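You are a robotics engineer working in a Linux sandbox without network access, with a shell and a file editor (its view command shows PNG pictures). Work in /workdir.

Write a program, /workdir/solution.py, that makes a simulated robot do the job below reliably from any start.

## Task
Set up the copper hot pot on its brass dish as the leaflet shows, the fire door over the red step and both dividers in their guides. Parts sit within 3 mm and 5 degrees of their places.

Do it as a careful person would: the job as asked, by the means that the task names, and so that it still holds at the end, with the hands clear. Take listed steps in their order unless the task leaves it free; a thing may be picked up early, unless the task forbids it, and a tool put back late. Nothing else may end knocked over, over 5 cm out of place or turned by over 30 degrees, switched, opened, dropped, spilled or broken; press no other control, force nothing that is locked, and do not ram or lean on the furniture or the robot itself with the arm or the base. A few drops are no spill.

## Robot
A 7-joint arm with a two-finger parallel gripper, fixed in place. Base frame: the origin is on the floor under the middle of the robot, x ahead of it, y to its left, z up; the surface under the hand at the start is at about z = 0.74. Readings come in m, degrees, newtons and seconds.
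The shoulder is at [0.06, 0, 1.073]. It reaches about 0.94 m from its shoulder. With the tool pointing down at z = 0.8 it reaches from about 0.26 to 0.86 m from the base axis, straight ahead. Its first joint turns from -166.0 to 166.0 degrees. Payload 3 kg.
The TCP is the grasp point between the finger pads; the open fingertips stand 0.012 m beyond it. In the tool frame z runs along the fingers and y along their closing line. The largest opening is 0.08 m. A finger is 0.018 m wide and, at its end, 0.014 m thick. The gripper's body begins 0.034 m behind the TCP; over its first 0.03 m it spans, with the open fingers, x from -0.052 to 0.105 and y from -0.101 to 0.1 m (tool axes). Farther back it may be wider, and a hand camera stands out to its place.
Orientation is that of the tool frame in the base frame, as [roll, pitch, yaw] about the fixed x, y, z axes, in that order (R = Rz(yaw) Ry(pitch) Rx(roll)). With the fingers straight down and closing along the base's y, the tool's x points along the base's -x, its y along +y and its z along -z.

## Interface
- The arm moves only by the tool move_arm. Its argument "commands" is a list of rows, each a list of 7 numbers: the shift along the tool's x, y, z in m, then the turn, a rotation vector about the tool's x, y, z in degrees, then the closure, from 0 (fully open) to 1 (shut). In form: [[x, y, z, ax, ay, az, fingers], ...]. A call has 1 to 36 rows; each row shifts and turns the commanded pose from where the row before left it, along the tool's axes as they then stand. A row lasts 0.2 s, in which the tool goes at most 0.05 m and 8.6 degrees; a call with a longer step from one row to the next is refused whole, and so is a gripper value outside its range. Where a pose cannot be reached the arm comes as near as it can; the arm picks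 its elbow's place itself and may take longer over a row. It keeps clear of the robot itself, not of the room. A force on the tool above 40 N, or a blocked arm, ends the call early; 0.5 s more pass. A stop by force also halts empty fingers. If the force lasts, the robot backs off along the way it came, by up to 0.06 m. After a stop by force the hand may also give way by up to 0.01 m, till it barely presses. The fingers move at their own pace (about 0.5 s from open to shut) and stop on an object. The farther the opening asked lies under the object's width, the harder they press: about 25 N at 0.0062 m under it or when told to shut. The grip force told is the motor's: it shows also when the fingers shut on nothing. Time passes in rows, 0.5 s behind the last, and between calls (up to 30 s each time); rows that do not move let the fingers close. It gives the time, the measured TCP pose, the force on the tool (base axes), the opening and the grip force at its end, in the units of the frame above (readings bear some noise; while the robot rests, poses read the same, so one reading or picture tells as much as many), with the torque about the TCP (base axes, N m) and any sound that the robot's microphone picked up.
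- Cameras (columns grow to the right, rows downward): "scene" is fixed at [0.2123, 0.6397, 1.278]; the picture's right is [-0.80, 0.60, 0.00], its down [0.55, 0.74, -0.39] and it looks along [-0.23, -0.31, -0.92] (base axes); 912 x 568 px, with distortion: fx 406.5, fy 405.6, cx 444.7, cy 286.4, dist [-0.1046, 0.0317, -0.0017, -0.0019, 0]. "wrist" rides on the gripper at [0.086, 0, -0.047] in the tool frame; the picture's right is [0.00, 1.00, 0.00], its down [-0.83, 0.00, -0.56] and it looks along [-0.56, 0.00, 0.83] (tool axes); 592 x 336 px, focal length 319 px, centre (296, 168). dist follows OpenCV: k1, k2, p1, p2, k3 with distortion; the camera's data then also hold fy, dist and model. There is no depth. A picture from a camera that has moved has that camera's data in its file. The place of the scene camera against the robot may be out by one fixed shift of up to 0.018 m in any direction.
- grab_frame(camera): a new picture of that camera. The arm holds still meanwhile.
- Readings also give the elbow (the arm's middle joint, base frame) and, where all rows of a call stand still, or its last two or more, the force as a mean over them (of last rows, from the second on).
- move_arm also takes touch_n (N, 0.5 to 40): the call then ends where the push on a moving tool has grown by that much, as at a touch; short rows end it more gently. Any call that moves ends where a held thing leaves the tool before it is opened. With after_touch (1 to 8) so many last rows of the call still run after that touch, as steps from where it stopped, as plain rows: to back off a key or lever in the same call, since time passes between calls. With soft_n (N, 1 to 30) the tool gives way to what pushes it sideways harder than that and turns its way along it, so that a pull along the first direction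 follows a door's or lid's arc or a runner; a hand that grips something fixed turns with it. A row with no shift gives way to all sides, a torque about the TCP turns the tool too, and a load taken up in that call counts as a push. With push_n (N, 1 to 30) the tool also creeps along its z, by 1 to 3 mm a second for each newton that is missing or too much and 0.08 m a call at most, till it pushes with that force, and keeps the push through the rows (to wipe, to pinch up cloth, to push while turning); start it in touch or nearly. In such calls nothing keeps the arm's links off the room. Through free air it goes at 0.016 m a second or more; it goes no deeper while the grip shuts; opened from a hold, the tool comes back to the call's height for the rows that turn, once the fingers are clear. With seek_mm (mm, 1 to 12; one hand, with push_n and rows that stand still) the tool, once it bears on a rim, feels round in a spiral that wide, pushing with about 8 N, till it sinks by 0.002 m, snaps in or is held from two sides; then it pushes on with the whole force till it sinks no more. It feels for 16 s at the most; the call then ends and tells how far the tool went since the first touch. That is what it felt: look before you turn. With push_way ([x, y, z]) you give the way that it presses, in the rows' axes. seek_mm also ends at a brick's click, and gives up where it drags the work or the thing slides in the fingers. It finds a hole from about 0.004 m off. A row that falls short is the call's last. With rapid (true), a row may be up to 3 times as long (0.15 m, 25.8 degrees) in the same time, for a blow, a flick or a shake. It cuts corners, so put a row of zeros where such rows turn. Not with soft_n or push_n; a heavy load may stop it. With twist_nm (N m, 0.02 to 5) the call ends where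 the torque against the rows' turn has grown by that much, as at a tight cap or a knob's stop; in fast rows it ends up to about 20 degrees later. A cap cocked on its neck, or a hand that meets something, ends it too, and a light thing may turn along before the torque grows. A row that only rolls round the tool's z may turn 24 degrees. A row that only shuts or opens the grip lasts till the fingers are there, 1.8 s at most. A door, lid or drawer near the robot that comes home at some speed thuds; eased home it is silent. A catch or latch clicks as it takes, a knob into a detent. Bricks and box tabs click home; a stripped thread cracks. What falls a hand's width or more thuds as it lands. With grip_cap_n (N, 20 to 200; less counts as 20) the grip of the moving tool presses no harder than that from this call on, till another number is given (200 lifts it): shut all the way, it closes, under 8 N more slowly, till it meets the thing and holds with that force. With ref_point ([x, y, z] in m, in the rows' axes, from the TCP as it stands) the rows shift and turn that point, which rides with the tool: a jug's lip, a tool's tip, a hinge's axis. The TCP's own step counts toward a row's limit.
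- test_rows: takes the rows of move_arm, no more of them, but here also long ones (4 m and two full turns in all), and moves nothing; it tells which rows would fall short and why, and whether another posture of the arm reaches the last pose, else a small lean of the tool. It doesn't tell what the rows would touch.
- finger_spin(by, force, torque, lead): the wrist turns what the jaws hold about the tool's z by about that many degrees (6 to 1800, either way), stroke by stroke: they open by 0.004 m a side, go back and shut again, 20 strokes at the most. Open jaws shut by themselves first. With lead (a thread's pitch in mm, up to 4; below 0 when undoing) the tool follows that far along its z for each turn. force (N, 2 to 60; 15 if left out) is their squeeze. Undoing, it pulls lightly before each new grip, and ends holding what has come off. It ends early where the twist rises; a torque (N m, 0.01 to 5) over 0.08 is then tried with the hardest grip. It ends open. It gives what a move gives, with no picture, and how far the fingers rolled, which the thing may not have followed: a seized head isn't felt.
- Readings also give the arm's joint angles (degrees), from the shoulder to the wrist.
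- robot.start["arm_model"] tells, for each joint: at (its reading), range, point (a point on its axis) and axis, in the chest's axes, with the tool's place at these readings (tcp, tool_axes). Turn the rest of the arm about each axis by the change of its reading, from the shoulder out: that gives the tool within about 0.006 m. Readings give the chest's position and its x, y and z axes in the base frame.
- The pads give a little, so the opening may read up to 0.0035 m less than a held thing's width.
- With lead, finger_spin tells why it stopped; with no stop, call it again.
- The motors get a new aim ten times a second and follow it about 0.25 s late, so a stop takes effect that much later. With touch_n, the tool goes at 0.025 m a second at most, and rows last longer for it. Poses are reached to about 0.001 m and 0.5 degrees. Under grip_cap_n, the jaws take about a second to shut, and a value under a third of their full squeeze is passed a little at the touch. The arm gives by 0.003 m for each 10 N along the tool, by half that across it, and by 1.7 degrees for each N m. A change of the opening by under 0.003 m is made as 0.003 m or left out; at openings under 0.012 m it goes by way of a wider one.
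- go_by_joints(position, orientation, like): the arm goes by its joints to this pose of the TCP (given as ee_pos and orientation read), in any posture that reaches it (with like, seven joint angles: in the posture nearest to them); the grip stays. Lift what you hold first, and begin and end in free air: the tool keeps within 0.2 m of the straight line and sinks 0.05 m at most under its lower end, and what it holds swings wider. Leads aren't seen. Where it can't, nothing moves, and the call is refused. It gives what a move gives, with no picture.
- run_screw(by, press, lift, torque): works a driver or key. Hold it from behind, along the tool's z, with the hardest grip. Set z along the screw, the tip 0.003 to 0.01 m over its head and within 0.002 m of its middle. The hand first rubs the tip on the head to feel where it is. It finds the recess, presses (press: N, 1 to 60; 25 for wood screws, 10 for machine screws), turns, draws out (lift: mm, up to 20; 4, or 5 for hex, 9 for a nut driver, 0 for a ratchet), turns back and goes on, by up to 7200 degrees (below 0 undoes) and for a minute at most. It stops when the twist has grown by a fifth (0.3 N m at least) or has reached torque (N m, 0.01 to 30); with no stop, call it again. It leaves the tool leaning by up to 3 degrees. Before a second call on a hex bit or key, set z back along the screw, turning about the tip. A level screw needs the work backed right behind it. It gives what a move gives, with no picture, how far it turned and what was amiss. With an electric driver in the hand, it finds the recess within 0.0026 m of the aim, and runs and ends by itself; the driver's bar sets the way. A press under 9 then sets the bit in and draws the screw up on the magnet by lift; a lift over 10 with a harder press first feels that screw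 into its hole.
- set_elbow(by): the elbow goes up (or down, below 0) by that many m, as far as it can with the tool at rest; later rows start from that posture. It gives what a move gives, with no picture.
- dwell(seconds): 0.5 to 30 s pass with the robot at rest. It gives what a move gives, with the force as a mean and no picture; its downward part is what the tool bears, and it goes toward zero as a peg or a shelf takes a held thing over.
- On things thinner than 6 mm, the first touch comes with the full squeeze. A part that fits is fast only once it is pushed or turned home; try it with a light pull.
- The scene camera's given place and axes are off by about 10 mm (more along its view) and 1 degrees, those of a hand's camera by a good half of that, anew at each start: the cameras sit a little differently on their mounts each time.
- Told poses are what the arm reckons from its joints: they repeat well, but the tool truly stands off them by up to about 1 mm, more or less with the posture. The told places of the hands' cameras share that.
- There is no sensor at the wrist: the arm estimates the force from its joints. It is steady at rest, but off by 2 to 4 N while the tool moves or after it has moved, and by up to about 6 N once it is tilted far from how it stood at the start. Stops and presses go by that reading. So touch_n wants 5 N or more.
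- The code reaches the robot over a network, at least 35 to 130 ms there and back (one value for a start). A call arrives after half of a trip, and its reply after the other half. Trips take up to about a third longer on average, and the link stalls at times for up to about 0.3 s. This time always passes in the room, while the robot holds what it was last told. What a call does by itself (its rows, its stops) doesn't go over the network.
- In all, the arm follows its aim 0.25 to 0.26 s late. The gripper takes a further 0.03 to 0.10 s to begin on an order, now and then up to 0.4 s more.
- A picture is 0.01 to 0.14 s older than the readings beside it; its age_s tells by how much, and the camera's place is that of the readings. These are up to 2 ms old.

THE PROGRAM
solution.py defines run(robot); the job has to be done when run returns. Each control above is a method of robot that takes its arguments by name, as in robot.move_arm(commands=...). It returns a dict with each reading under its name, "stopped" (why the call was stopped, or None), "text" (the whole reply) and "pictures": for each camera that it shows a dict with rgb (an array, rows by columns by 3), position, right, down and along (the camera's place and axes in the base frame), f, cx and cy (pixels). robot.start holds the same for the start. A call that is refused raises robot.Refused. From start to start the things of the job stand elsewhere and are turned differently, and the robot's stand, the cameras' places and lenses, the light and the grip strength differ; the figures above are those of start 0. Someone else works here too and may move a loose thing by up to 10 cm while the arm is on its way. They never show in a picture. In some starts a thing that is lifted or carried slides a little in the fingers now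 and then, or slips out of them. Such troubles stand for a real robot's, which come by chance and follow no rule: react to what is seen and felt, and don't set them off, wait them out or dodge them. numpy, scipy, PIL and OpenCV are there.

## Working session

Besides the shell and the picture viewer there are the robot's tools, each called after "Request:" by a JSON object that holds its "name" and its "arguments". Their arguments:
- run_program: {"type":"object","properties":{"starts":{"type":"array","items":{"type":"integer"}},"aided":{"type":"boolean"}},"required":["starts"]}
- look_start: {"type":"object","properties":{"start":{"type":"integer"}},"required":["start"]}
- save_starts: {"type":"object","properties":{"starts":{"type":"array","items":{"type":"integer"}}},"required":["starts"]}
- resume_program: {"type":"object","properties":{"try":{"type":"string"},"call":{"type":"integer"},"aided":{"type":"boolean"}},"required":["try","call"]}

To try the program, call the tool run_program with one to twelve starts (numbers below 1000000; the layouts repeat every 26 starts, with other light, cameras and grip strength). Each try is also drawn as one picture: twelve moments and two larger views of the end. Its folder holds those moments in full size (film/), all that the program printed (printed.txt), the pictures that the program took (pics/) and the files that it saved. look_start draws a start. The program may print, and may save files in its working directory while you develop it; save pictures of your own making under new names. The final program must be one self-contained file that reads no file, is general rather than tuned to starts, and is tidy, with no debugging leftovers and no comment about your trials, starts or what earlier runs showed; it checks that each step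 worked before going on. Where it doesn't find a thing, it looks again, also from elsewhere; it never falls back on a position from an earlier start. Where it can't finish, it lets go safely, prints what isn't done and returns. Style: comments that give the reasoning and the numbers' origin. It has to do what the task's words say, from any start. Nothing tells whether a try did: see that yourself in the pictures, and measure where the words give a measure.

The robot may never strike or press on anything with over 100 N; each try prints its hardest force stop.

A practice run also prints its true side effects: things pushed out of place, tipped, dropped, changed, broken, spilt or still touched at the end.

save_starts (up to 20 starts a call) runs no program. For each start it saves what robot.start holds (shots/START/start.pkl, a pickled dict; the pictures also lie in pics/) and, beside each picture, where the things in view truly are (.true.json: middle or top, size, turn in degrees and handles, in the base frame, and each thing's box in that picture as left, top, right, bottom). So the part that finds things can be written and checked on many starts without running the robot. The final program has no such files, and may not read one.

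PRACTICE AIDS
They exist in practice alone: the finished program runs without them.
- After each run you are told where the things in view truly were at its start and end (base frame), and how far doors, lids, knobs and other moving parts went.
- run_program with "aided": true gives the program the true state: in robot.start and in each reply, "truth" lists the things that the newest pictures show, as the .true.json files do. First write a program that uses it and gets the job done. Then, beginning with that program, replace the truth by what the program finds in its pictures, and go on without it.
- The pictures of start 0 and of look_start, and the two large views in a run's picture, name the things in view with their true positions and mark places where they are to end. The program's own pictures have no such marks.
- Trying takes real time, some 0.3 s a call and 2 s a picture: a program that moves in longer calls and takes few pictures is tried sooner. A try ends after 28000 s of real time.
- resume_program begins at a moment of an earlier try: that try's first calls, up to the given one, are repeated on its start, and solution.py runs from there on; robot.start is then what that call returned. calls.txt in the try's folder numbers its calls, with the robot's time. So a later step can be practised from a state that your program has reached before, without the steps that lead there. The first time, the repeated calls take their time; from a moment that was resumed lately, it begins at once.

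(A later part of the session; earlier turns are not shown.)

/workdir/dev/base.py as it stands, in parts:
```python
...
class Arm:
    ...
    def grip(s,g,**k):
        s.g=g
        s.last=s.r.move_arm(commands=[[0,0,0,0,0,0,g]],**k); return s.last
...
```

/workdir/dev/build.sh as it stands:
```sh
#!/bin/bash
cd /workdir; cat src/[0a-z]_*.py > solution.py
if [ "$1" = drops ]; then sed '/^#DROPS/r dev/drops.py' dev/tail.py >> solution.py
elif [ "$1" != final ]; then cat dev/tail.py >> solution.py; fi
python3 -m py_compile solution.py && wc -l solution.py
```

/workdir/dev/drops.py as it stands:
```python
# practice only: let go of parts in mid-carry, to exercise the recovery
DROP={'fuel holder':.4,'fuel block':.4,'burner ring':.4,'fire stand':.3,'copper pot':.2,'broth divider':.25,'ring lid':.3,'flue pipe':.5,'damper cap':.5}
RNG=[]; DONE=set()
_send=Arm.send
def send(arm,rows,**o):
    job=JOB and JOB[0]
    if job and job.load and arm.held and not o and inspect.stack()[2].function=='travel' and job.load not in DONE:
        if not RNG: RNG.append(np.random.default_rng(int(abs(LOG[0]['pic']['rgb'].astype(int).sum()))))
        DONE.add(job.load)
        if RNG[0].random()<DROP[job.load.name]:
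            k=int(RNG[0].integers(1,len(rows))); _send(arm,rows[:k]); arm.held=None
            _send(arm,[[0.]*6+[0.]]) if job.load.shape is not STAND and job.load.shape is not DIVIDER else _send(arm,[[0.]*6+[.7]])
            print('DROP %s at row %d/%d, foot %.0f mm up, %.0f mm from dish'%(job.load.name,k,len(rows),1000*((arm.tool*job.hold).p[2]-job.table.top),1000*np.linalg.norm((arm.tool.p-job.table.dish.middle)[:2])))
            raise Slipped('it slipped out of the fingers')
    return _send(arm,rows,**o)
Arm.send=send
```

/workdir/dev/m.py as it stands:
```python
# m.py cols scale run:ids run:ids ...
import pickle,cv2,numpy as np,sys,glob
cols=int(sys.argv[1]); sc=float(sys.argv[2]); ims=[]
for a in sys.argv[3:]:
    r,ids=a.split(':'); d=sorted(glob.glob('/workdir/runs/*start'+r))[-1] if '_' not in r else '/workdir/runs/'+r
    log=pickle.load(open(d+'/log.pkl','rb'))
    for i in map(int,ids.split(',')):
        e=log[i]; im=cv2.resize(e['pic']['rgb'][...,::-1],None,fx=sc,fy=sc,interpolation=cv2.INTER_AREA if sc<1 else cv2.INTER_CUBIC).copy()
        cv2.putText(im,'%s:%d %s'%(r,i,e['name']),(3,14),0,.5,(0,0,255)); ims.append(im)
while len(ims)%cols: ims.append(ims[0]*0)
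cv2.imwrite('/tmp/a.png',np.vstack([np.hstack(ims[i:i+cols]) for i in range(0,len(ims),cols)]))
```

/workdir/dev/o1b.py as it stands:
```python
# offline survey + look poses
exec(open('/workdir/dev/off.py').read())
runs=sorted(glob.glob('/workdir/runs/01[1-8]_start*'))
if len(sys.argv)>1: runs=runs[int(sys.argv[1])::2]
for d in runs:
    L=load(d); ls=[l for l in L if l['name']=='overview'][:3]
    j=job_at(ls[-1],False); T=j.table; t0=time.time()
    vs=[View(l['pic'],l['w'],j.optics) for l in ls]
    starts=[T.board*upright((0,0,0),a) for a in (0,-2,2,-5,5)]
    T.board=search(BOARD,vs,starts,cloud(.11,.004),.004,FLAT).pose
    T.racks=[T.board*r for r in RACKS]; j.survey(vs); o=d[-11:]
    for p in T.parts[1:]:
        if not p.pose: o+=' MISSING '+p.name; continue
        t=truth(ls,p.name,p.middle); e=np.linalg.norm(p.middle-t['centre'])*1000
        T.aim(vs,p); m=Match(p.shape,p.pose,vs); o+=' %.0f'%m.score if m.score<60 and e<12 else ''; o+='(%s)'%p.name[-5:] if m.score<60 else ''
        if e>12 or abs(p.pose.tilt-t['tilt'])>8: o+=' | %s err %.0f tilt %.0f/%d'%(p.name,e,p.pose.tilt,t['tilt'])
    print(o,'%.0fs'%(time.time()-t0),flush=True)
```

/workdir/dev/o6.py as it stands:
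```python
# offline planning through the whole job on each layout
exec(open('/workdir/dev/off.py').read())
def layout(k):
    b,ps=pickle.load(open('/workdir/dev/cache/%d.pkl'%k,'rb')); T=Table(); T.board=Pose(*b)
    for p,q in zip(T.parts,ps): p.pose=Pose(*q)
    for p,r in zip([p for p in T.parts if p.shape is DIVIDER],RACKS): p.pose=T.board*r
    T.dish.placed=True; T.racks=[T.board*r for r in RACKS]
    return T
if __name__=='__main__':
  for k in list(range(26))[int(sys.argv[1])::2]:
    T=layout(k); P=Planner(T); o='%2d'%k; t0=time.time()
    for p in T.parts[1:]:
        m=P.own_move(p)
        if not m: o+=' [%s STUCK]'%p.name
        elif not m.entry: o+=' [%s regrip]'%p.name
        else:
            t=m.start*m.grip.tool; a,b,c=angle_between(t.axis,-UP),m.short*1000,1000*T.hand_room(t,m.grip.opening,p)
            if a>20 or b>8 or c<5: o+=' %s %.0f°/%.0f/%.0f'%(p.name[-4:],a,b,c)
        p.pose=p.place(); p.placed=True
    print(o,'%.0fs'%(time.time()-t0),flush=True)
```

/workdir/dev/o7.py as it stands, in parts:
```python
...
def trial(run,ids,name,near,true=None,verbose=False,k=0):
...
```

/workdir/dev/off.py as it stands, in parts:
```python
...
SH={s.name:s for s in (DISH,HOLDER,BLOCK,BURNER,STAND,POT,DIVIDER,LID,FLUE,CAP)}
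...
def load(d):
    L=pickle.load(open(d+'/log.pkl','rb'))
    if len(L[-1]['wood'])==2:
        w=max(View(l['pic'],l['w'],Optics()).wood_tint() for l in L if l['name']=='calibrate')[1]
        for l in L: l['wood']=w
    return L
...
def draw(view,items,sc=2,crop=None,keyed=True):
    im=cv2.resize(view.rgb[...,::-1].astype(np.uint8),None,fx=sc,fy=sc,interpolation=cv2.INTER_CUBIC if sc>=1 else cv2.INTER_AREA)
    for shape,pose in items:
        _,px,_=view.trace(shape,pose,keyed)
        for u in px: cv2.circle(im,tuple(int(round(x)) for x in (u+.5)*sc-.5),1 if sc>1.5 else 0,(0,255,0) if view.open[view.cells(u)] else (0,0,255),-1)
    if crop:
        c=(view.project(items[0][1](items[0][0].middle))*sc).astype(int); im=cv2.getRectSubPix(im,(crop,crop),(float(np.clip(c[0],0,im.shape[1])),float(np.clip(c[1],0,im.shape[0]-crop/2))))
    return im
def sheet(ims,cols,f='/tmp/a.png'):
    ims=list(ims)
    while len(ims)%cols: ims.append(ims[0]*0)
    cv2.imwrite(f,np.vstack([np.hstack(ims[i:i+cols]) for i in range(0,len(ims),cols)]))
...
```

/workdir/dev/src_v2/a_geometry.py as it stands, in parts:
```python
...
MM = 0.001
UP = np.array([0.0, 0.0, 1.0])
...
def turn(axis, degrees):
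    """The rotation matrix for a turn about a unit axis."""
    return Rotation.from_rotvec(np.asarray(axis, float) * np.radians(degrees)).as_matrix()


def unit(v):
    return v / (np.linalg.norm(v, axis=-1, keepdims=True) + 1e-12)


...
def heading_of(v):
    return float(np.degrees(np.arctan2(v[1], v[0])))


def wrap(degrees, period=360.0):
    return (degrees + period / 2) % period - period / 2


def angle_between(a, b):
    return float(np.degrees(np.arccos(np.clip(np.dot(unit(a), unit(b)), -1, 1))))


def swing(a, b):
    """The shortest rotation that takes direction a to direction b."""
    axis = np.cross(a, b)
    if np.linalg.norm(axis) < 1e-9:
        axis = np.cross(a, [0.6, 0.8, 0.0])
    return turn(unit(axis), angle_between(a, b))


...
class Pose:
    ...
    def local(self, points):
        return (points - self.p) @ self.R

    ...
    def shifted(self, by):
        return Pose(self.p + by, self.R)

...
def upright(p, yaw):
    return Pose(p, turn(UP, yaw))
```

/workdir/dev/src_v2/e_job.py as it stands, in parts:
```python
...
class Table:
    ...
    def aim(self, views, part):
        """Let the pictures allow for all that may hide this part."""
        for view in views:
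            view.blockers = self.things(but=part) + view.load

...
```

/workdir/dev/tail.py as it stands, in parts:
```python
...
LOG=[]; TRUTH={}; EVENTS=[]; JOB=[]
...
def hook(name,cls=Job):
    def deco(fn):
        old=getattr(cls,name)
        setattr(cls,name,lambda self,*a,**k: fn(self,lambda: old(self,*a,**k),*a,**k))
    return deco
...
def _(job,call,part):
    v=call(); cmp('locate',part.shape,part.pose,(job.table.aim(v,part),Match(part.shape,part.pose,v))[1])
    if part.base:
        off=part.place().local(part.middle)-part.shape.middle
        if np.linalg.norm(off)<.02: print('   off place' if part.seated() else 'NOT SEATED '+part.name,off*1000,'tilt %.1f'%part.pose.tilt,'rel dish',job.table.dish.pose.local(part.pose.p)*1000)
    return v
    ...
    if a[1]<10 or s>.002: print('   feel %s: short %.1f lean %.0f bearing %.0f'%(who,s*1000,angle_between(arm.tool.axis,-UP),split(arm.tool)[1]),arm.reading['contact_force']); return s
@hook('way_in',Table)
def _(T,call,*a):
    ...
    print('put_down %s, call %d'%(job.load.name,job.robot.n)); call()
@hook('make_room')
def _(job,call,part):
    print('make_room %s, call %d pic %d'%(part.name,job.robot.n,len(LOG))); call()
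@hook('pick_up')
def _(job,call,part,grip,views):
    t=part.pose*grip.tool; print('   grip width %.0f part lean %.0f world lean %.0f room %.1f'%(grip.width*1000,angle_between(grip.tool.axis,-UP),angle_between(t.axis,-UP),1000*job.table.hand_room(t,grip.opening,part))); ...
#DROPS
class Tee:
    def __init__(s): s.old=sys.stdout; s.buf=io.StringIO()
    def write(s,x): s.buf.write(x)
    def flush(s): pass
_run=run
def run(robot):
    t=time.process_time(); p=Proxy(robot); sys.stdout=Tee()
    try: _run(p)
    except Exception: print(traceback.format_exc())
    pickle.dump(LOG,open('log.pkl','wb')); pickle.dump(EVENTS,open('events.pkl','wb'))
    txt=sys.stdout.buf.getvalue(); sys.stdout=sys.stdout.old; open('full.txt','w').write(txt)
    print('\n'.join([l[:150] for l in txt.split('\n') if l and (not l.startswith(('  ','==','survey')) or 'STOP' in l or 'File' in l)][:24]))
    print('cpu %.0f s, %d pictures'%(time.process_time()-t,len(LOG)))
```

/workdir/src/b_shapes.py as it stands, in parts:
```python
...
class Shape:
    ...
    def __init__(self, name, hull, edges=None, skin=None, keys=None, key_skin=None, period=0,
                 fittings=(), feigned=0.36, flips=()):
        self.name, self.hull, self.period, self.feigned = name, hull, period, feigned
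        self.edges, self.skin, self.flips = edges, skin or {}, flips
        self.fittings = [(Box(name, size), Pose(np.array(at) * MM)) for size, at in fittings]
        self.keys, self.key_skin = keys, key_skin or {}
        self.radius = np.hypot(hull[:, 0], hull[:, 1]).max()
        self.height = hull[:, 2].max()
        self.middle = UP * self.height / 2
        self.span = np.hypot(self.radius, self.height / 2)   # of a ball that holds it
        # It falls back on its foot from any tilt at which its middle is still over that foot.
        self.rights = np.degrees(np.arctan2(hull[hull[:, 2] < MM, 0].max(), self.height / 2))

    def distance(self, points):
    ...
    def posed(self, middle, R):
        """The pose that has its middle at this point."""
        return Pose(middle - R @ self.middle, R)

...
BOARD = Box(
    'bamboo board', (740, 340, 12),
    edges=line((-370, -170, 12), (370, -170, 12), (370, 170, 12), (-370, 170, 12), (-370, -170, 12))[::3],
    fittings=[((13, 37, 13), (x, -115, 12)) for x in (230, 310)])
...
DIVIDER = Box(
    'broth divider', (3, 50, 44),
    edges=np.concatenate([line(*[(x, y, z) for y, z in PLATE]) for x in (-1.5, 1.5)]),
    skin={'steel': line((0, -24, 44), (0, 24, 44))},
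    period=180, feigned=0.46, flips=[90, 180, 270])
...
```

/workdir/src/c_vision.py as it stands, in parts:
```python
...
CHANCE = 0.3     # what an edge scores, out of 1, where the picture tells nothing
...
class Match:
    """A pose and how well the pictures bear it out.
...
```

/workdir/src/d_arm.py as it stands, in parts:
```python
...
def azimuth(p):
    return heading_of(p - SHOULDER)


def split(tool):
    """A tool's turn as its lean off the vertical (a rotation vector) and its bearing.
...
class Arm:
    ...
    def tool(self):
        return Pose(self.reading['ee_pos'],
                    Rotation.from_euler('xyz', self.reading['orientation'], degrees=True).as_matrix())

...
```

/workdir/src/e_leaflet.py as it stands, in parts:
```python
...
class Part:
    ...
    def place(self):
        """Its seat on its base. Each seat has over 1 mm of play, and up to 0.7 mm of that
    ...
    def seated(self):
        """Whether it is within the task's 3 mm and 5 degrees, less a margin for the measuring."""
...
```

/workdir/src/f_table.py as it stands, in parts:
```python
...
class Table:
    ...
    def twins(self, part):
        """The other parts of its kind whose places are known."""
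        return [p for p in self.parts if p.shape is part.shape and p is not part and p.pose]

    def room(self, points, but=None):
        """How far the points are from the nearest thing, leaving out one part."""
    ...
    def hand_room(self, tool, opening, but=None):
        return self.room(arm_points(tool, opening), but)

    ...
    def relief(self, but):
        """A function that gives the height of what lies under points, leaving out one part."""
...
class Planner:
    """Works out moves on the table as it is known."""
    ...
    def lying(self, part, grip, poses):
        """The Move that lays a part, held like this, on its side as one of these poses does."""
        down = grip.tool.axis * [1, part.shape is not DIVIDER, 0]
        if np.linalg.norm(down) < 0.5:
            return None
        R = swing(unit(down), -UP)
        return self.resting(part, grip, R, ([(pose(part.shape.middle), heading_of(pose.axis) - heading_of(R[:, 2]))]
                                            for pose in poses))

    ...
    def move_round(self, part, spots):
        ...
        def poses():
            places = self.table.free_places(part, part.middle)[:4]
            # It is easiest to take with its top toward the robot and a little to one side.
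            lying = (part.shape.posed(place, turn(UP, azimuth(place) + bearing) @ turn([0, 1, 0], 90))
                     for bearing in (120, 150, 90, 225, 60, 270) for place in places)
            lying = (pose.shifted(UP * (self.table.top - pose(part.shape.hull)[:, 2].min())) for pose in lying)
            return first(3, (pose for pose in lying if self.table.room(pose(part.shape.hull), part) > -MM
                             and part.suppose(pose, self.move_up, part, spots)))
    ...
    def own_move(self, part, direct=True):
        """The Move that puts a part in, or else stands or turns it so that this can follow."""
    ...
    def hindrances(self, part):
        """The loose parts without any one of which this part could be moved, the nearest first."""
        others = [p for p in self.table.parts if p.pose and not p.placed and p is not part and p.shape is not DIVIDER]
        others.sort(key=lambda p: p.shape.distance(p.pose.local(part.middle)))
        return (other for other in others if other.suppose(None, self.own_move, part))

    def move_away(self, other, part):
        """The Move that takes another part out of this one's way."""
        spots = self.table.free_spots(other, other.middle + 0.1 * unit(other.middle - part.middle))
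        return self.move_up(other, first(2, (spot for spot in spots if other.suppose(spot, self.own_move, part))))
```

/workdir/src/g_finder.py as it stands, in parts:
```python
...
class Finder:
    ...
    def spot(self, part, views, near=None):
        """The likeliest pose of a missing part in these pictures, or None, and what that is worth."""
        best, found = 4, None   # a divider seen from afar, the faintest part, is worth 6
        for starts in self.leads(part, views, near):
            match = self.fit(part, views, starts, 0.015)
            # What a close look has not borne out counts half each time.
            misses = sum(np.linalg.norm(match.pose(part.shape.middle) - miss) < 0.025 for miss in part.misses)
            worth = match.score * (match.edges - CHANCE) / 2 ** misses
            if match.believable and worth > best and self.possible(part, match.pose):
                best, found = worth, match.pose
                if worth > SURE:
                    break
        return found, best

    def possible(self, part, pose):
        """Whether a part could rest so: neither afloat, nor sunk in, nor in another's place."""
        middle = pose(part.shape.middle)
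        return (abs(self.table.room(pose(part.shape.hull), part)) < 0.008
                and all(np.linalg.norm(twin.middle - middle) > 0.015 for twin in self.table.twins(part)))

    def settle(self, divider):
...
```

```bash
cd /workdir && cat > /tmp/t.py <<'EOF'
__name__='x'
exec(open('/workdir/dev/o7.py').read())
F=np.array([-0.098, 0.583, 0.773])
ims=[]
j,p,vs,r=trial('018_start159',(78,79),'flue pipe',[.2,.55,.752],F,True)
ims+=[draw(v,[(p.shape,r)],sc=1.3) for v in vs]
j,p,vs,r=trial('018_start176',(85,86),'flue pipe',[.48,.54,.93],np.array([0.48, 0.549, 0.932]),True)
ims+=[draw(v,[(p.shape,r)],sc=1.3) for v in vs]
sheet(ims,2)
for run,i,n in (('019_start161',48,'fire stand'),('018_start176',85,'flue pipe'),('017_start150',13,'fuel holder')):
    L=load('runs/'+run); print([t for t in L[i]['truth'] if t['name']==n])
EOF
python3 /tmp/t.py
```

```text
     [355.4  78.4 151.5] tilt 7 score 2 e 0.82 c 0.50 n 4 seen 0.01 worth 1.1 cov 0 False True 2s
     [333.3  47.4  -4. ] tilt 126 score 86 e 0.73 c 0.96 n 123 seen 0.99 worth 36.9 cov 21 True True 4s
018_start159 (78, 79) flue pipe -> (array([333.3,  47.4,  -4. ]), 'tilt 126/-1') worth 37  6s
     [ -3.5 -16.3  -3.9] tilt 0 score 86 e 0.44 c 1.00 n 252 seen 1.00 worth 12.2 cov 71 False True 2s
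     [16.2  1.2 -6.7] tilt 54 score 116 e 0.49 c 0.99 n 327 seen 1.00 worth 22.0 cov 32 True True 4s
     [-51.9 -43.3 -35.8] tilt 93 score 73 e 0.36 c 0.99 n 320 seen 1.00 worth 4.6 cov 26 False True 5s
     [ 23.1 -30.4 -10.9] tilt 58 score 88 e 0.41 c 0.98 n 312 seen 1.00 worth 10.1 cov 81 False True 4s
     [-28.2  13.1 -23.8] tilt 55 score 88 e 0.42 c 0.97 n 302 seen 1.00 worth 10.6 cov 75 False True 4s
     [  91.4   56.7 -144.2] tilt 54 score 19 e 0.93 c 0.50 n 30 seen 0.97 worth 12.1 cov 0 False True 3s
     [ -42.3  -38.  -139. ] tilt 99 score 44 e 0.80 c 0.50 n 88 seen 0.99 worth 22.0 cov -1 False True 4s
     [ 0.7  6.1 -4. ] tilt 57 score 127 e 0.53 c 0.99 n 316 seen 1.00 worth 29.3 cov 15 True True 5s
018_start176 (85, 86) flue pipe -> (array([ 0.7,  6.1, -4. ]), 'tilt 57/-1') worth 29  32s
[{'name': 'fire stand', 'centre': [0.149, 0.669, 0.812], 'size': [0.11, 0.111, 0.062], 'yaw': -9.0, 'tilt': 42, 'foot_top_z': [0.743, 0.881]}]
[{'name': 'flue pipe', 'centre': [0.48, 0.549, 0.932], 'size': [0.043, 0.043, 0.063], 'yaw': -140.0, 'tilt': 69, 'foot_top_z': [0.893, 0.971]}]
[]
```

View /tmp/a.png

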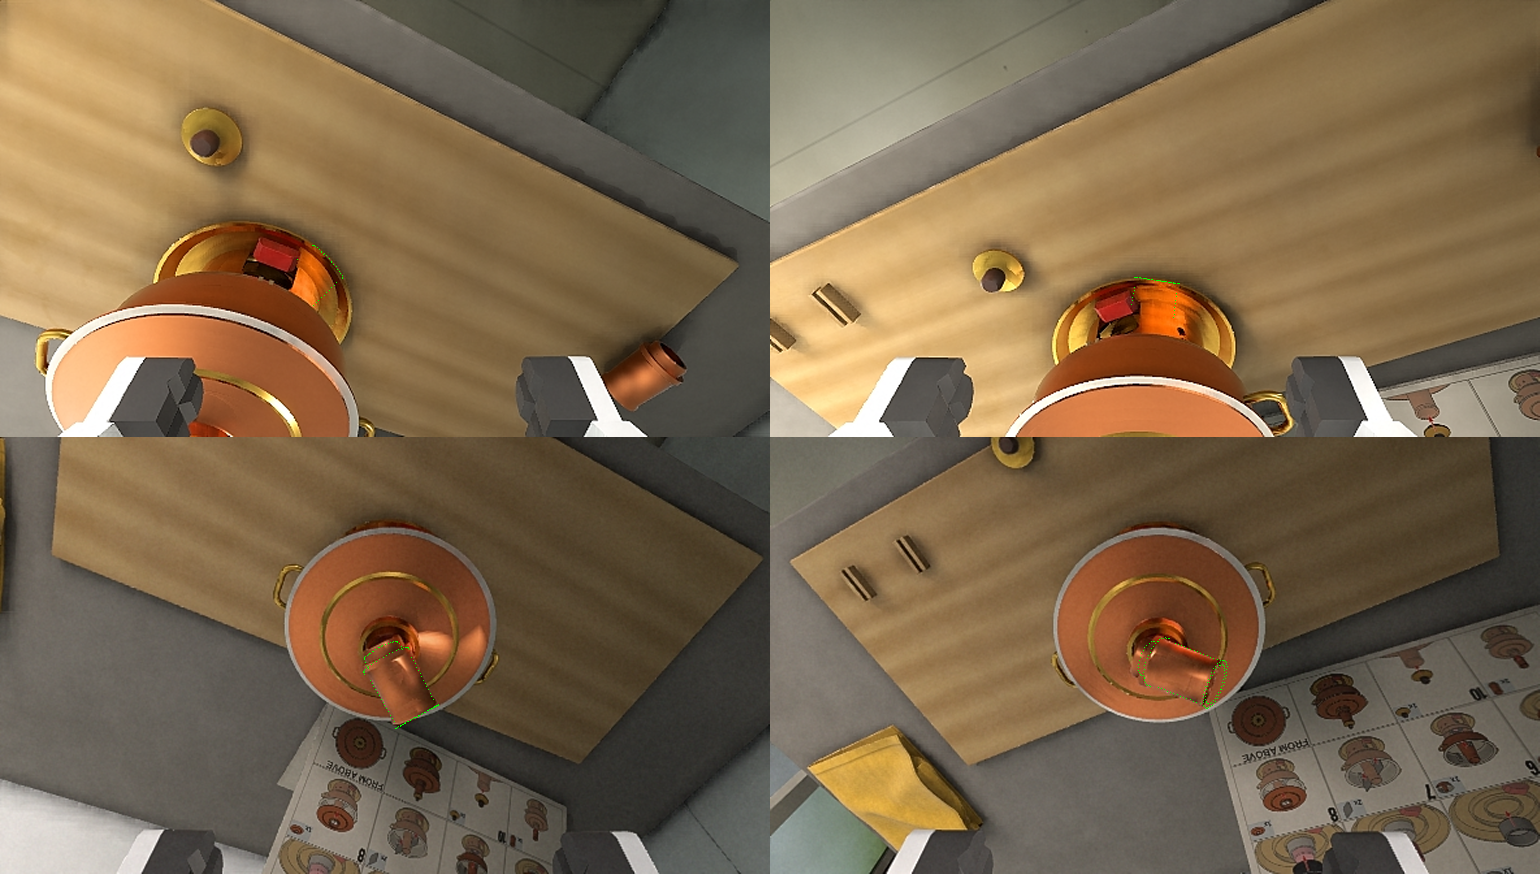

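```bash
cd /workdir && python3 - <<'EOF'
def sub(f, a, b):
    s=open(f).read(); assert s.count(a)==1, (f, a[:50], s.count(a)); open(f,'w').write(s.replace(a,b))
f='src/g_finder.py'
sub(f,'''            # What a close look has not borne out counts half each time.
            misses = sum(np.linalg.norm(match.pose(part.shape.middle) - miss) < 0.025 for miss in part.misses)
            worth = match.score * (match.edges - CHANCE) / 2 ** misses
''','''            # What a close look has not borne out counts half each time, and what would be
            # partly hidden by other things counts only for its share that is not.
            misses = sum(np.linalg.norm(match.pose(part.shape.middle) - miss) < 0.025 for miss in part.misses)
            for view in views:
                view.blockers = []
            bare = match.count / max(Match(part.shape, match.pose, views).count, 1)
            worth = match.score * (match.edges - CHANCE) * bare / 2 ** misses
''')
sub(f,"(abs(self.table.room(pose(part.shape.hull), part)) < 0.008","(-0.005 < self.table.room(pose(part.shape.hull), part) < 0.008")
EOF
cat > dev/mc.py <<'EOF'
# planner on random fallen poses
__name__='x'
exec(open('/workdir/dev/o6.py').read())
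rng=np.random.default_rng(int(sys.argv[1])); idx=[int(a) for a in sys.argv[3].split(',')]; N=int(sys.argv[2])
def fallen(T,p,tilt):
    a,b=p.pose.p.copy(),T.dish.pose.p
    for _ in range(1000):
        at=a+(b-a)*rng.random()+np.r_[rng.normal(0,.04 if tilt>60 else .015,2),0]
        R=turn(UP,rng.uniform(0,360))@turn([0,1,0],tilt)@turn(UP,0 if p.shape is DIVIDER else rng.uniform(0,360))
        pose=p.shape.posed(at,R); pose=pose.shifted(UP*(T.top-pose(p.shape.hull)[:,2].min()))
        if (np.abs(T.board.local(at)[:2])>BOARD.half[:2]-.01).any(): continue
        pts=pose(p.shape.hull)
        if T.relief(p)(np.r_[pts,(pts+pose(p.shape.middle))/2]).max()<T.top+.002: return pose
def solve(T,p):
    P=Planner(T); o=[]
    for _ in range(5):
        m=P.own_move(p)
        if not m:
            for other in P.hindrances(p):
                m=P.move_away(other,p)
                if m: break
        if not m: return o+['STUCK']
        g=m.goal; m.part.pose=upright([*g.p[:2],T.top],g.yaw) if 5<g.tilt<50 else g
        if m.part is not p: o.append('away'); continue
        if p.seated(): return o+['in']
        o.append('lay' if g.tilt>60 else 'up%d'%g.tilt)
    return o+['LOOP']
for i in idx:
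  for tilt in {1:[0,90,180],2:[90],3:[0,90,180],4:[0,90,180],5:[0],6:[90],7:[90],8:[0],9:[90,180],10:[0,126,65]}[i]:
    res=collections.Counter(); t0=time.time(); bad=[]
    for n in range(N):
        k=int(rng.integers(26)); T=layout(k); p=T.parts[i]
        for q in T.parts[1:i]: q.pose=q.place(); q.placed=True
        pose=fallen(T,p,tilt)
        if pose is None: continue
        p.pose=pose
        if i==6: q=T.parts[7]; q.pose,q.placed=q.place(),True
        r=solve(T,p); res[' '.join(r)]+=1
        if r[-1]!='in': bad.append((k,np.round(T.board.local(pose(p.shape.middle))[:2]*1000).astype(int).tolist(),round(wrap(heading_of(pose.axis)-azimuth(pose.p)))))
    print(p.name,tilt,dict(res),bad[:5],'%.0fs'%(time.time()-t0),flush=True)
EOF
(timeout 560 python3 dev/mc.py 0 10 1,2,3,10 > /tmp/o0 2>&1 & timeout 560 python3 dev/mc.py 1 10 7,4,9 > /tmp/o1 2>&1; wait; cat /tmp/o0 /tmp/o1)
```

```text
fuel holder 0 {'in': 10} [] 5s
fuel holder 90 {'up18 in': 2, 'up12 in': 3, 'up30 in': 2, 'up36 in': 1, 'lay up0 in': 1, 'up24 in': 1} [] 24s
fuel holder 180 {'away lay up18 in': 2, 'lay up6 in': 1, 'STUCK': 2, 'away lay in': 3, 'lay up12 in': 1, 'away lay up12 in': 1} [(13, [-112, 15], 168), (3, [-99, -16], 20)] 330s
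fuel block 90 {'in': 2, 'away up18 in': 1, 'up12 in': 4, 'up6 in': 1, 'up0 in': 2} [] 35s
burner ring 0 {'in': 10} [] 7s
burner ring 90 {'in': 6, 'up6 in': 1, 'up12 in': 3} [] 9s
burner ring 180 {'lay in': 6, 'lay up18 in': 1, 'lay up24 in': 1, 'STUCK': 1, 'away lay up24 in': 1} [(13, [-23, -66], 27)] 95s
damper cap 0 {'in': 10} [] 5s
damper cap 126 {'STUCK': 4, 'lay up6 in': 1, 'lay up12 in': 1, 'lay in': 4} [(11, [-34, -81], -145), (19, [-82, -85], 27), (22, [46, -102], 153), (7, [78, -45], 160)] 35s
damper cap 65 {'in': 6, 'up24 in': 2, 'lay up12 in': 1, 'STUCK': 1} [(20, [-7, -75], -110)] 14s
broth divider 90 {'lay up0 in': 5, 'up0 in': 4, 'away lay up0 in': 1} [] 52s
fire stand 0 {'in': 10} [] 8s
fire stand 90 {'up30 in': 2, 'up0 in': 2, 'in': 6} [] 9s
fire stand 180 {'lay up0 in': 2, 'lay in': 8} [] 28s
flue pipe 90 {'away lay up12 in': 1, 'in': 2, 'up0 in': 4, 'up12 in': 1, 'up6 in': 1, 'lay in': 1} [] 41s
flue pipe 180 {'lay up6 in': 1, 'lay up12 in': 1, 'STUCK': 5, 'away lay up6 in': 1, 'lay up0 in': 2} [(23, [113, -40], -129), (6, [34, -141], -129), (13, [72, -64], 62), (15, [-107, -74], 65), (11, [-4, -114], -1)] 93s
```

```bash
cd /workdir && python3 - <<'EOF'
def sub(f, a, b):
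    s=open(f).read(); assert s.count(a)==1, (f, a[:50], s.count(a)); open(f,'w').write(s.replace(a,b))
sub('src/b_shapes.py','''        # It falls back on its foot from any tilt at which its middle is still over that foot.
        self.rights = np.degrees(np.arctan2(hull[hull[:, 2] < MM, 0].max(), self.height / 2))
''','''        # Tilting lifts its middle up to the tilt from which it still rights itself. Beyond
        # that the middle sinks, down to the tilt at which it lies on its side.
        sinks = np.diff([-((hull - self.middle) @ turn([0, 1, 0], a)[2]).min() for a in range(181)]) < 0
        self.rights = sinks.argmax()
        self.lies = self.rights + sinks[self.rights:].argmin()
''')
sub('src/f_table.py',"R = swing(unit(down), -UP)","R = turn(unit(np.cross(down, -UP)), part.shape.lies)")
sub('src/f_table.py',"turn([0, 1, 0], 90))\n                     for bearing","turn([0, 1, 0], part.shape.lies))\n                     for bearing")
f='dev/tail.py'
s=open(f).read()
i=s.index("@hook('way_in',Table)"); j=s.index('#DROPS')
s=s[:i]+'''@hook('make_room')
def _(job,call,part):
    print('make_room %s, call %d pic %d'%(part.name,job.robot.n,len(LOG))); call()
@hook('check_stack')
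def _(job,call):
    b=job.table.dish.pose; call(); print('check_stack: dish moved',(job.table.dish.pose.p-b.p)*1000,'%.1f'%wrap(job.table.dish.pose.yaw-b.yaw))
@hook('make')
def _(job,call,m,views):
    if m:
        t=m.start*m.grip.tool; seat=m.part.base.pose and np.linalg.norm(m.goal.p-m.part.place().p)<.001
        print('%smove %s from tilt %.0f to %s tilt %.0f: width %.0f part lean %.0f world lean %.0f/%.0f room %.1f short %.0f, call %d'%('   ' if seat and m.start.tilt<30 else '',m.part.name,m.start.tilt,'seat' if seat else 'board',m.goal.tilt,m.grip.width*1000,m.grip.lean,angle_between(t.axis,-UP),angle_between((m.goal*m.grip.tool).axis,-UP),1000*job.table.hand_room(t,m.grip.opening,m.part),m.short*1000,job.robot.n))
    return call()
@hook('take')
def _(job,call,part,grip):
    try: call()
    finally: print('   width %.1f'%(job.arm.width*1000))
@hook('recover')
def _(job,call):
    if job.load: print('   recover: tool',job.arm.tool.p*1000,'foot %.0f up, %.0f from dish, call %d t=%.0f'%(1000*((job.arm.tool*job.hold).p[2]-job.table.top),1000*np.linalg.norm((job.arm.tool.p-job.table.dish.middle)[:2]),job.robot.n,job.robot.t))
    call()
'''+s[j:]
s=s.replace("job.table.aim(v,part)","job.finder.aim(v,part)").replace("[:24]","[:30]")
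open(f,'w').write(s)
s=open('dev/drops.py').read()
s=s.replace("=='travel' and","=='carry' and len(rows)>6 and")
s=s.replace("{'fuel holder':.4,'fuel block':.4,'burner ring':.4,'fire stand':.3,'copper pot':.2,'broth divider':.25,'ring lid':.3,'flue pipe':.5,'damper cap':.5}","{'fuel holder':.25,'fuel block':.25,'burner ring':.25,'fire stand':.3,'copper pot':.3,'broth divider':.3,'ring lid':.3,'flue pipe':.35,'damper cap':.35}")
open('dev/drops.py','w').write(s)
EOF
cat > /tmp/t.py <<'EOF'
exec(open('/workdir/dev/off.py').read())
for s in SH.values(): print(s.name,s.rights,s.lies)
EOF
python3 /tmp/t.py
(timeout 300 python3 dev/mc.py 0 12 10 > /tmp/o0 2>&1 & (sed -i 's/T.aim(vs,p)/j.finder.aim(vs,p)/; s/01\[1-8\]_start/01[1-4]_start/' dev/o1b.py; timeout 500 python3 dev/o1b.py 0 > /tmp/o1 2>&1); wait; cat /tmp/o0 /tmp/o1)
```

```text
brass dish 95 95
fuel holder 65 90
fuel block 56 90
burner ring 65 90
fire stand 61 90
copper pot 70 71
broth divider 4 90
ring lid 83 83
flue pipe 25 91
damper cap 70 127
damper cap 0 {'in': 12} [] 6s
damper cap 126 {'lay up42 in': 4, 'lay lay up42 in': 1, 'up42 in': 3, 'STUCK': 3, 'up36 in': 1} [(18, [104, -9], 113), (25, [105, -29], -31), (2, [130, -6], 148)] 53s
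damper cap 65 {'up42 in': 1, 'up24 in': 1, 'in': 9, 'STUCK': 1} [(21, [160, -8], -22)] 8s
011_start26 47(vider) MISSING broth divider 12s
011_start28 MISSING broth divider MISSING broth divider 12s
011_start30 41(vider) MISSING broth divider 12s
011_start32 MISSING broth divider MISSING broth divider 17s
011_start34 MISSING broth divider MISSING broth divider 11s
011_start36 MISSING fuel holder 48(vider) MISSING broth divider 17s
012_start38 MISSING broth divider MISSING broth divider 11s
012_start41 MISSING broth divider MISSING broth divider 14s
012_start43 MISSING broth divider MISSING broth divider 11s
012_start45 MISSING broth divider MISSING broth divider 13s
012_start48 MISSING broth divider MISSING broth divider 11s
012_start50 MISSING broth divider MISSING broth divider 11s
013_start39 MISSING broth divider MISSING broth divider 11s
014_start62 MISSING broth divider MISSING broth divider 11s
014_start70 MISSING broth divider MISSING broth divider 11s
```

```bash
cd /workdir && python3 - <<'EOF'
def sub(f, a, b):
    s=open(f).read(); assert s.count(a)==1, (f, a[:50], s.count(a)); open(f,'w').write(s.replace(a,b))
sub('src/g_finder.py','''        middle = pose(part.shape.middle)
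        return (-0.005 < self.table.room(pose(part.shape.hull), part) < 0.008
                and all(np.linalg.norm(twin.middle - middle) > 0.015 for twin in self.table.twins(part)))
''','''        table, middle, hull = self.table, pose(part.shape.middle), pose(part.shape.hull)
        on_board = (np.abs(table.board.local(hull)[:, :2]) < BOARD.half[:2] - 0.005).all(axis=1)
        return (abs(table.room(hull, part)) < 0.008 and hull[on_board, 2].min(initial=1) > table.top - 0.008
                and all(np.linalg.norm(twin.middle - middle) > 0.015 for twin in table.twins(part)))
''')
EOF
(timeout 560 python3 dev/o1b.py 0 > /tmp/o0 2>&1 & timeout 560 python3 dev/o1b.py 1 > /tmp/o1 2>&1; wait; cat /tmp/o0 /tmp/o1)
```

```text
011_start26 47(vider) 12s
011_start28 58(vider) 40(vider) 11s
011_start30 41(vider) 11s
011_start32 59(vider) 37(vider) 16s
011_start34 47(vider) 11s
011_start36 | fuel holder err 2 tilt 10/0 48(vider) 16s
012_start38 57(vider) 13s
012_start41 MISSING broth divider 17s
012_start43 49(vider) 13s
012_start45 42(vider) 15s
012_start48 53(vider) 13s
012_start50 12s
013_start39 12s
014_start62 44(vider) 13s
014_start70 56(vider) 13s
011_start27 11s
011_start29 40(vider) 11s
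011_start31 59(vider) 10s
011_start33 36(vider) 16s
011_start35 45(vider) 13s
011_start37 54(vider) 12s
012_start40 43(vider) 16s
012_start42 54(vider) 14s
012_start44 45(vider) 14s
012_start47 12s
012_start49 50(vider) 17s
012_start51 54(vider) 15s
013_start46 12s
014_start65 12s
```

```bash
cd /workdir && sed -i 's/best, found = 4, None   # a divider seen from afar, the faintest part, is worth 6/best, found = 3, None   # a divider seen from afar, the faintest part, is worth 4 or more/' src/g_finder.py && dev/build.sh drops
```

```text
1954 solution.py
```

Request:
{"name": "run_program", "arguments": {"starts": [201,202,203,204], "aided": true}}

```text
start 201: the program ran to its end; ended at 623 s after 237 calls; force stops 0; side effects: none; picture: runs/020_start201/film.png
truly, at the start (base frame, m): fuel holder middle [0.104, 0.663, 0.763], turned -50.0 degrees; fuel block middle [0.246, 0.544, 0.766], turned 137.0 degrees; burner ring middle [0.301, 0.511, 0.765], turned -127.0 degrees; fire stand middle [-0.004, 0.756, 0.778], turned -150.0 degrees; copper pot middle [0.262, 0.786, 0.803], turned -45.0 degrees; broth divider middle [0.461, 0.331, 0.774], turned -45.0 degrees; broth divider middle [0.518, 0.274, 0.774], turned -45.0 degrees; ring lid middle [0.677, 0.448, 0.77], turned -44.0 degrees; flue pipe middle [0.489, 0.47, 0.783], turned -13.0 degrees; damper cap middle [0.265, 0.427, 0.759], turned -169.0 degrees; bamboo board middle [0.38, 0.575, 0.752], turned -45.0 degrees; brass dish middle [0.412, 0.607, 0.76], turned -45.0 degrees
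truly, at the end (base frame, m): copper pot middle [0.412, 0.607, 0.862], turned -49.0 degrees; ring lid middle [0.412, 0.606, 0.887], turned -20.0 degrees; flue pipe middle [0.412, 0.608, 0.934], turned -73.0 degrees; damper cap middle [0.412, 0.609, 0.973], turned -148.0 degrees; bamboo board middle [0.38, 0.575, 0.752], turned -45.0 degrees
DROP flue pipe at row 13/15, foot 186 mm up, 1 mm from dish
flue pipe: it slipped out of the fingers
seek flue pipe, call 203 pic 52
move damper cap from tilt 31 to seat tilt 0: width 16 part lean 8 world lean 24/8 room 12.1 short 0, call 221
The hot pot is set up.
cpu 135 s, 64 pictures

start 202: the program ran to its end; ended at 593 s after 261 calls; force stops 0; side effects: none; picture: runs/020_start202/film.png
truly, at the start (base frame, m): fuel holder middle [0.214, 0.532, 0.763], turned 50.0 degrees; fuel block middle [0.279, 0.506, 0.766], turned -45.0 degrees; burner ring middle [0.337, 0.448, 0.765], turned -45.0 degrees; fire stand middle [0.127, 0.634, 0.783], turned 175.0 degrees; copper pot middle [0.32, 0.726, 0.803], turned -53.0 degrees; broth divider middle [0.532, 0.26, 0.774], turned -45.0 degrees; broth divider middle [0.588, 0.204, 0.774], turned -45.0 degrees; ring lid middle [0.712, 0.387, 0.77], turned -9.0 degrees; flue pipe middle [0.464, 0.356, 0.783], turned -125.0 degrees; damper cap middle [0.383, 0.346, 0.766], turned -136.0 degrees
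truly, at the end (base frame, m): fire stand middle [0.482, 0.537, 0.788], turned -44.0 degrees; copper pot middle [0.481, 0.537, 0.862], turned -44.0 degrees; ring lid middle [0.481, 0.536, 0.887], turned 13.0 degrees; flue pipe middle [0.482, 0.536, 0.934], turned -109.0 degrees; damper cap middle [0.482, 0.535, 0.973], turned -136.0 degrees; brass dish middle [0.482, 0.536, 0.76], turned -45.0 degrees; bamboo board middle [0.45, 0.504, 0.752], turned -45.0 degrees; hot pot leaflet middle [0.548, 0.876, 0.873], turned -50.0 degrees
fuel holder: it does not go in
check_stack: dish moved [0. 0. 0.] 0.0
The hot pot is set up.
cpu 69 s, 67 pictures

start 203: the program ran to its end; ended at 989 s after 385 calls; force stops 0; side effects: none; picture: runs/020_start203/film.png
truly, at the start (base frame, m): fuel holder middle [0.124, 0.511, 0.763], turned 170.0 degrees; fuel block middle [0.131, 0.415, 0.754], turned -39.0 degrees; burner ring middle [0.216, 0.451, 0.765], turned -17.0 degrees; fire stand middle [-0.021, 0.647, 0.783], turned -59.0 degrees; copper pot middle [0.17, 0.723, 0.803], turned 141.0 degrees; broth divider middle [0.39, 0.26, 0.774], turned -45.0 degrees; broth divider middle [0.447, 0.204, 0.774], turned -45.0 degrees; ring lid middle [0.528, 0.425, 0.77], turned 55.0 degrees; flue pipe middle [0.283, 0.399, 0.783], turned 68.0 degrees; damper cap middle [0.374, 0.174, 0.759], turned -36.0 degrees; bamboo board middle [0.309, 0.504, 0.752], turned -45.0 degrees; brass dish middle [0.341, 0.536, 0.76], turned -45.0 degrees
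truly, at the end (base frame, m): copper pot middle [0.341, 0.536, 0.862], turned 136.0 degrees; ring lid middle [0.341, 0.537, 0.887], turned 102.0 degrees; flue pipe middle [0.341, 0.537, 0.934], turned 84.0 degrees; damper cap middle [0.341, 0.536, 0.973], turned 3.0 degrees; bamboo board middle [0.309, 0.504, 0.752], turned -45.0 degrees
fuel holder: it is no longer where it was
seek fuel holder, call 25 pic 12
DROP fuel block at row 6/13, foot 43 mm up, 121 mm from dish
fuel block: it slipped out of the fingers
seek fuel block, call 61 pic 22
check_stack: dish moved [0. 0. 0.] 0.0
make_room fuel block, call 81 pic 32
move copper pot from tilt 0 to board tilt 0: width 42 part lean 0 world lean 0/0 room 78.1 short 0, call 85
move fuel block from tilt 90 to seat tilt 0: width 37 part lean 40 world lean 50/40 room 3.9 short 0, call 100
fuel block: the arm fell short of its goal
seek fuel block, call 116 pic 38
check_stack: dish moved [0. 0. 0.] 0.0
DROP fire stand at row 15/19, foot 60 mm up, 86 mm from dish
fire stand: it slipped out of the fingers
seek fire stand, call 183 pic 59
move fire stand from tilt 26 to board tilt 0: width 4 part lean 0 world lean 26/0 room 36.4 short 0, call 191
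check_stack: dish moved [0. 0. 0.] 0.0
DROP broth divider at row 6/31, foot 40 mm up, 228 mm from dish
broth divider: it slipped out of the fingers
seek broth divider, call 265 pic 83
DROP damper cap at row 4/25, foot 45 mm up, 306 mm from dish
damper cap: it slipped out of the fingers
seek damper cap, call 361 pic 108
move damper cap from tilt 33 to seat tilt 0: width 16 part lean 16 world lean 18/16 room 13.1 short 0, call 369
The hot pot is set up.
cpu 210 s, 115 pictures

start 204: the program ran to its end; ended at 1400 s after 337 calls; force stops 0; side effects: hp flue on the floor; picture: runs/020_start204/film.png
truly, at the start (base frame, m): fuel holder middle [0.375, 0.301, 0.763], turned -73.0 degrees; fuel block middle [0.289, 0.315, 0.754], turned 114.0 degrees; burner ring middle [0.479, 0.235, 0.765], turned -45.0 degrees; fire stand middle [0.234, 0.474, 0.78], turned 149.0 degrees; copper pot middle [0.448, 0.526, 0.803], turned -41.0 degrees; broth divider middle [0.673, 0.048, 0.774], turned -45.0 degrees; broth divider middle [0.73, -0.008, 0.774], turned -45.0 degrees; ring lid middle [0.832, 0.148, 0.77], turned -150.0 degrees; flue pipe middle [0.586, 0.069, 0.783], turned -56.0 degrees; damper cap middle [0.585, 0.166, 0.766], turned 116.0 degrees; bamboo board middle [0.592, 0.292, 0.752], turned -45.0 degrees; brass dish middle [0.624, 0.324, 0.76], turned -45.0 degrees; hot pot leaflet middle [0.693, 0.628, 0.873], turned -43.0 degrees
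truly, at the end (base frame, m): fuel holder middle [0.623, 0.324, 0.768], turned -79.0 degrees; fire stand middle [0.624, 0.324, 0.788], turned -45.0 degrees; copper pot middle [0.624, 0.323, 0.862], turned -45.0 degrees; ring lid middle [0.624, 0.324, 0.887], turned -136.0 degrees; flue pipe middle [0.258, 0.669, 0.021], turned 131.0 degrees; damper cap middle [0.584, 0.166, 0.766], turned 116.0 degrees; bamboo board middle [0.592, 0.292, 0.752], turned -45.0 degrees; brass dish middle [0.623, 0.324, 0.76], turned -45.0 degrees
DROP fuel holder at row 5/13, foot 40 mm up, 149 mm from dish
fuel holder: it slipped out of the fingers
seek fuel holder, call 31 pic 12
DROP flue pipe at row 13/18, foot 174 mm up, 60 mm from dish
flue pipe: it slipped out of the fingers
seek flue pipe, call 203 pic 57
seek brass dish, call 221 pic 66
flue pipe: it is nowhere to be seen
seek brass dish, call 244 pic 77
brass dish: it is nowhere to be seen
seek brass dish, call 267 pic 88
brass dish: it is nowhere to be seen
seek brass dish, call 290 pic 99
brass dish: it is nowhere to be seen
seek brass dish, call 313 pic 110
brass dish: it is nowhere to be seen
Not done. Not in place: brass dish, flue pipe, damper cap
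cpu 1576 s, 121 pictures
```

```bash
cd /workdir && wc -l solution.py && grep -v "^   survey" runs/020_start202/full.txt | sed -n 1,32p | cut -c1-170; echo ......; grep -A14 "== copper pot" runs/020_start201/full.txt | cut -c1-170 | head -24; echo .....; grep -B8 -A8 "fell short" runs/020_start203/full.txt | cut -c1-190; echo ....; grep -A22 "DROP flue" runs/020_start204/full.txt | cut -c1-170
```

```text
1954 solution.py
   calib    brass dish    err [ 0.1 -0.6 -1.1] tilt 0.0/0 yaw -44.7/-45.0
   slip [-2.6 -3.3 -0.6] [-0.4  0.3 -0.3] wood [0.08, 0.26, 4.75]
== fuel holder  call 20 pic 10 t=41
   locate   fuel holder   err [ 0.3 -0.1 -0.7] tilt 0.7/0 e0.71 c1.00 s1.00
   move fuel holder from tilt 1 to seat tilt 0: width 48 part lean 0 world lean 1/0 room 8.9 short 0, call 24
   feel take: short 1.0 lean 1 bearing 21 [-1.6, 0.6, -0.4]
   width 45.7
   feel lower: short 9.1 lean 1 bearing 14 [-0.1, -2.0, -0.9]
   feel lower: short 9.1 lean 0 bearing 14 [-0.4, 1.0, -2.7]
   feel lower: short 9.1 lean 0 bearing 14 [-1.4, 0.0, -3.2]
   feel lower: short 9.2 lean 0 bearing 14 [-2.7, 0.3, 0.1]
   feel lower: short 9.2 lean 0 bearing 14 [-0.3, -0.1, -0.7]
fuel holder: it does not go in
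   recover: tool [481.  534.1 789. ] foot 15 up, 2 from dish, call 51 t=106
   feel lower: short 8.2 lean 0 bearing 27 [-3.0, -0.1, -1.9]
== fuel holder  call 59 pic 13 t=121
   locate   fuel holder   err [ 0.5 -0.8 -0.4] tilt 1.0/0 e0.66 c1.00 s1.00
   locate   brass dish    err [ 0.2 -0.8 -1.1] tilt 0.3/0 yaw -43.5/-45.0 e0.79 c0.87 s1.00
check_stack: dish moved [0. 0. 0.] 0.0
== fuel holder  call 67 pic 17 t=138
   locate   fuel holder   err [ 0.5 -0.6 -1. ] tilt 0.7/0 e0.65 c1.00 s1.00
   move fuel holder from tilt 1 to seat tilt 0: width 48 part lean 0 world lean 1/0 room 8.6 short 0, call 71
   feel take: short 0.7 lean 1 bearing 18 [-0.2, -0.8, -1.7]
   width 46.7
   feel lower: short 3.2 lean 0 bearing 21 [0.0, -0.1, -2.0]
== fuel holder  call 82 pic 20 t=172
   locate   fuel holder   err [-0.1 -0.7 -0.6] tilt 0.8/0 e0.71 c1.00 s1.00
   off place [0.7 0.5 0.5] tilt 0.8 rel dish [0.7 0.7 4.5]
== fuel block  call 86 pic 22 t=178
   locate   fuel block    err [ 0.4 -1.  -0.6] tilt 0.4/0 e0.81 c0.98 s0.99
   move fuel block from tilt 0 to seat tilt 0: width 37 part lean 0 world lean 0/0 room 17.8 short 1, call 90
   feel take: short 0.3 lean 0 bearing 19 [-0.7, -1.8, -2.1]
......
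== copper pot  call 94 pic 29 t=215
   locate   copper pot    err [ 0.4 -0.8 -0.8] tilt 0.1/0 yaw -44.5/-45.0 e0.78 c0.84 s1.00
   move copper pot from tilt 0 to seat tilt 0: width 42 part lean 8 world lean 8/8 room 80.0 short 0, call 98
   feel take: short 0.7 lean 8 bearing 16 [0.5, -0.6, 0.0]
   width 42.8
   feel lower: short 2.6 lean 8 bearing 31 [-0.4, -2.6, -1.1]
== copper pot  call 109 pic 32 t=257
   locate   copper pot    err [-0.3 -0.4 -0.6] tilt 0.1/0 yaw -44.8/-45.0 e0.82 c0.83 s1.00
   off place [ 0.5 -0.2 -0.1] tilt 0.1 rel dish [ 0.5 -0.2 58.3]
== broth divider  call 113 pic 34 t=263
   locate   broth divider err [ 0.1 -0.7 -1. ] tilt 0.4/0 yaw -45.0/-45.0 e0.72 c1.00 s0.99
   move broth divider from tilt 0 to seat tilt 0: width 3 part lean 0 world lean 0/0 room 9.9 short 0, call 117
   feel take: short 0.9 lean 0 bearing 6 [1.3, -0.5, 0.0]
   width 3.0
   feel lower: short 16.1 lean 0 bearing 164 [0.8, -1.6, 1.4]
   feel lower: short 16.1 lean 0 bearing 164 [0.9, -2.3, 1.1]
   feel lower: short 16.4 lean 1 bearing 164 [1.7, -1.4, 0.5]
   feel lower: short 16.4 lean 0 bearing 164 [1.7, -0.3, 0.4]
   feel lower: short 16.3 lean 0 bearing 164 [-0.2, -1.5, 1.5]
== broth divider  call 145 pic 37 t=351
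   locate   broth divider err [-0.2 -0.4 -0.8] tilt 0.1/0 yaw 134.8/135.0 e0.75 c0.85 s0.99
.....
   feel take: short 0.6 lean 0 bearing 21 [-0.5, -0.1, -0.2]
   width 42.6
   feel lower: short 3.2 lean 0 bearing 33 [1.4, -0.4, -5.0]
== fuel block  call 96 pic 35 t=228
   locate   fuel block    err [-0.4  0.3 -0.8] tilt 90.0/90 e0.67 c0.97 s0.99
move fuel block from tilt 90 to seat tilt 0: width 37 part lean 40 world lean 50/40 room 3.9 short 0, call 100
   feel take: short 0.5 lean 50 bearing 127 [-1.9, -1.0, 0.3]
   width 35.5
fuel block: the arm fell short of its goal
   recover: tool [310.2 546.8 829.8] foot 47 up, 32 from dish, call 108 t=259
   feel recover: short 52.1 lean 30 bearing 68 [0.8, -1.6, -1.1]
== fuel block  call 116 pic 38 t=277
seek fuel block, call 116 pic 38
   seek     fuel block    err [-0.4 -0.1 -0.7] tilt 26.6/154
   locate   fuel block    err [-0.2 -0.3 -0.9] tilt 26.4/154 e0.79 c0.83 s0.99
   locate   brass dish    err [-0.5  0.3 -1.4] tilt 0.1/0 yaw -43.7/-45.0 e0.83 c0.77 s1.00
check_stack: dish moved [0. 0. 0.] 0.0
....
DROP flue pipe at row 13/18, foot 174 mm up, 60 mm from dish
flue pipe: it slipped out of the fingers
   recover: tool [614.1 264.6 974.8] foot 174 up, 60 from dish, call 202 t=483
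== flue pipe  call 203 pic 57 t=485
seek flue pipe, call 203 pic 57
   seek     flue pipe     err [ 321.7 -382.2  761.3] tilt 107.9/92
   locate   flue pipe     err [ 322.9 -374.7  751.4] tilt 105.7/92 e0.52 c0.90 s0.99
seek brass dish, call 221 pic 66
   seek brass dish NONE
flue pipe: it is nowhere to be seen
== brass dish  call 244 pic 77 t=748
seek brass dish, call 244 pic 77
   seek brass dish NONE
brass dish: it is nowhere to be seen
== brass dish  call 267 pic 88 t=911
seek brass dish, call 267 pic 88
   seek brass dish NONE
brass dish: it is nowhere to be seen
== brass dish  call 290 pic 99 t=1071
seek brass dish, call 290 pic 99
   seek brass dish NONE
brass dish: it is nowhere to be seen
== brass dish  call 313 pic 110 t=1236
```

```bash
cd /workdir && grep -B3 -A14 "DROP broth" runs/020_start203/full.txt | cut -c1-170; python3 dev/m.py 3 0.8 020_start204:57,58,66,67 020_start203:83,84
```

```text
   move broth divider from tilt 1 to seat tilt 0: width 3 part lean 0 world lean 1/0 room 10.3 short 0, call 256
   feel take: short 0.6 lean 0 bearing 7 [0.5, 0.2, -1.1]
   width 2.9
DROP broth divider at row 6/31, foot 40 mm up, 228 mm from dish
broth divider: it slipped out of the fingers
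   recover: tool [376.3 311.4 828.3] foot 40 up, 228 from dish, call 264 t=674
== broth divider  call 265 pic 83 t=676
seek broth divider, call 265 pic 83
   seek     broth divider err [ 0.9  0.4 -1.5] tilt 0.9/0 yaw -9.1/-9.0
   locate   broth divider err [ 0.6  0.4 -0.9] tilt 0.1/0 yaw -8.5/-9.0 e0.69 c1.00 s0.99
   move broth divider from tilt 0 to seat tilt 0: width 3 part lean 0 world lean 0/0 room 17.4 short 0, call 273
   feel take: short 0.6 lean 0 bearing 37 [0.6, -0.7, -1.5]
   width 2.9
   feel lower: short 3.8 lean 0 bearing 162 [-0.4, 0.4, 0.4]
== broth divider  call 285 pic 88 t=755
   locate   broth divider err [ 0.3  0.6 -0.8] tilt 0.5/0 yaw -43.7/136.0 e0.71 c0.88 s0.99
   off place [ 0.4 -0.   0.1] tilt 0.5 rel dish [  0.4 -53.8  70.5]
== broth divider  call 289 pic 90 t=764
```

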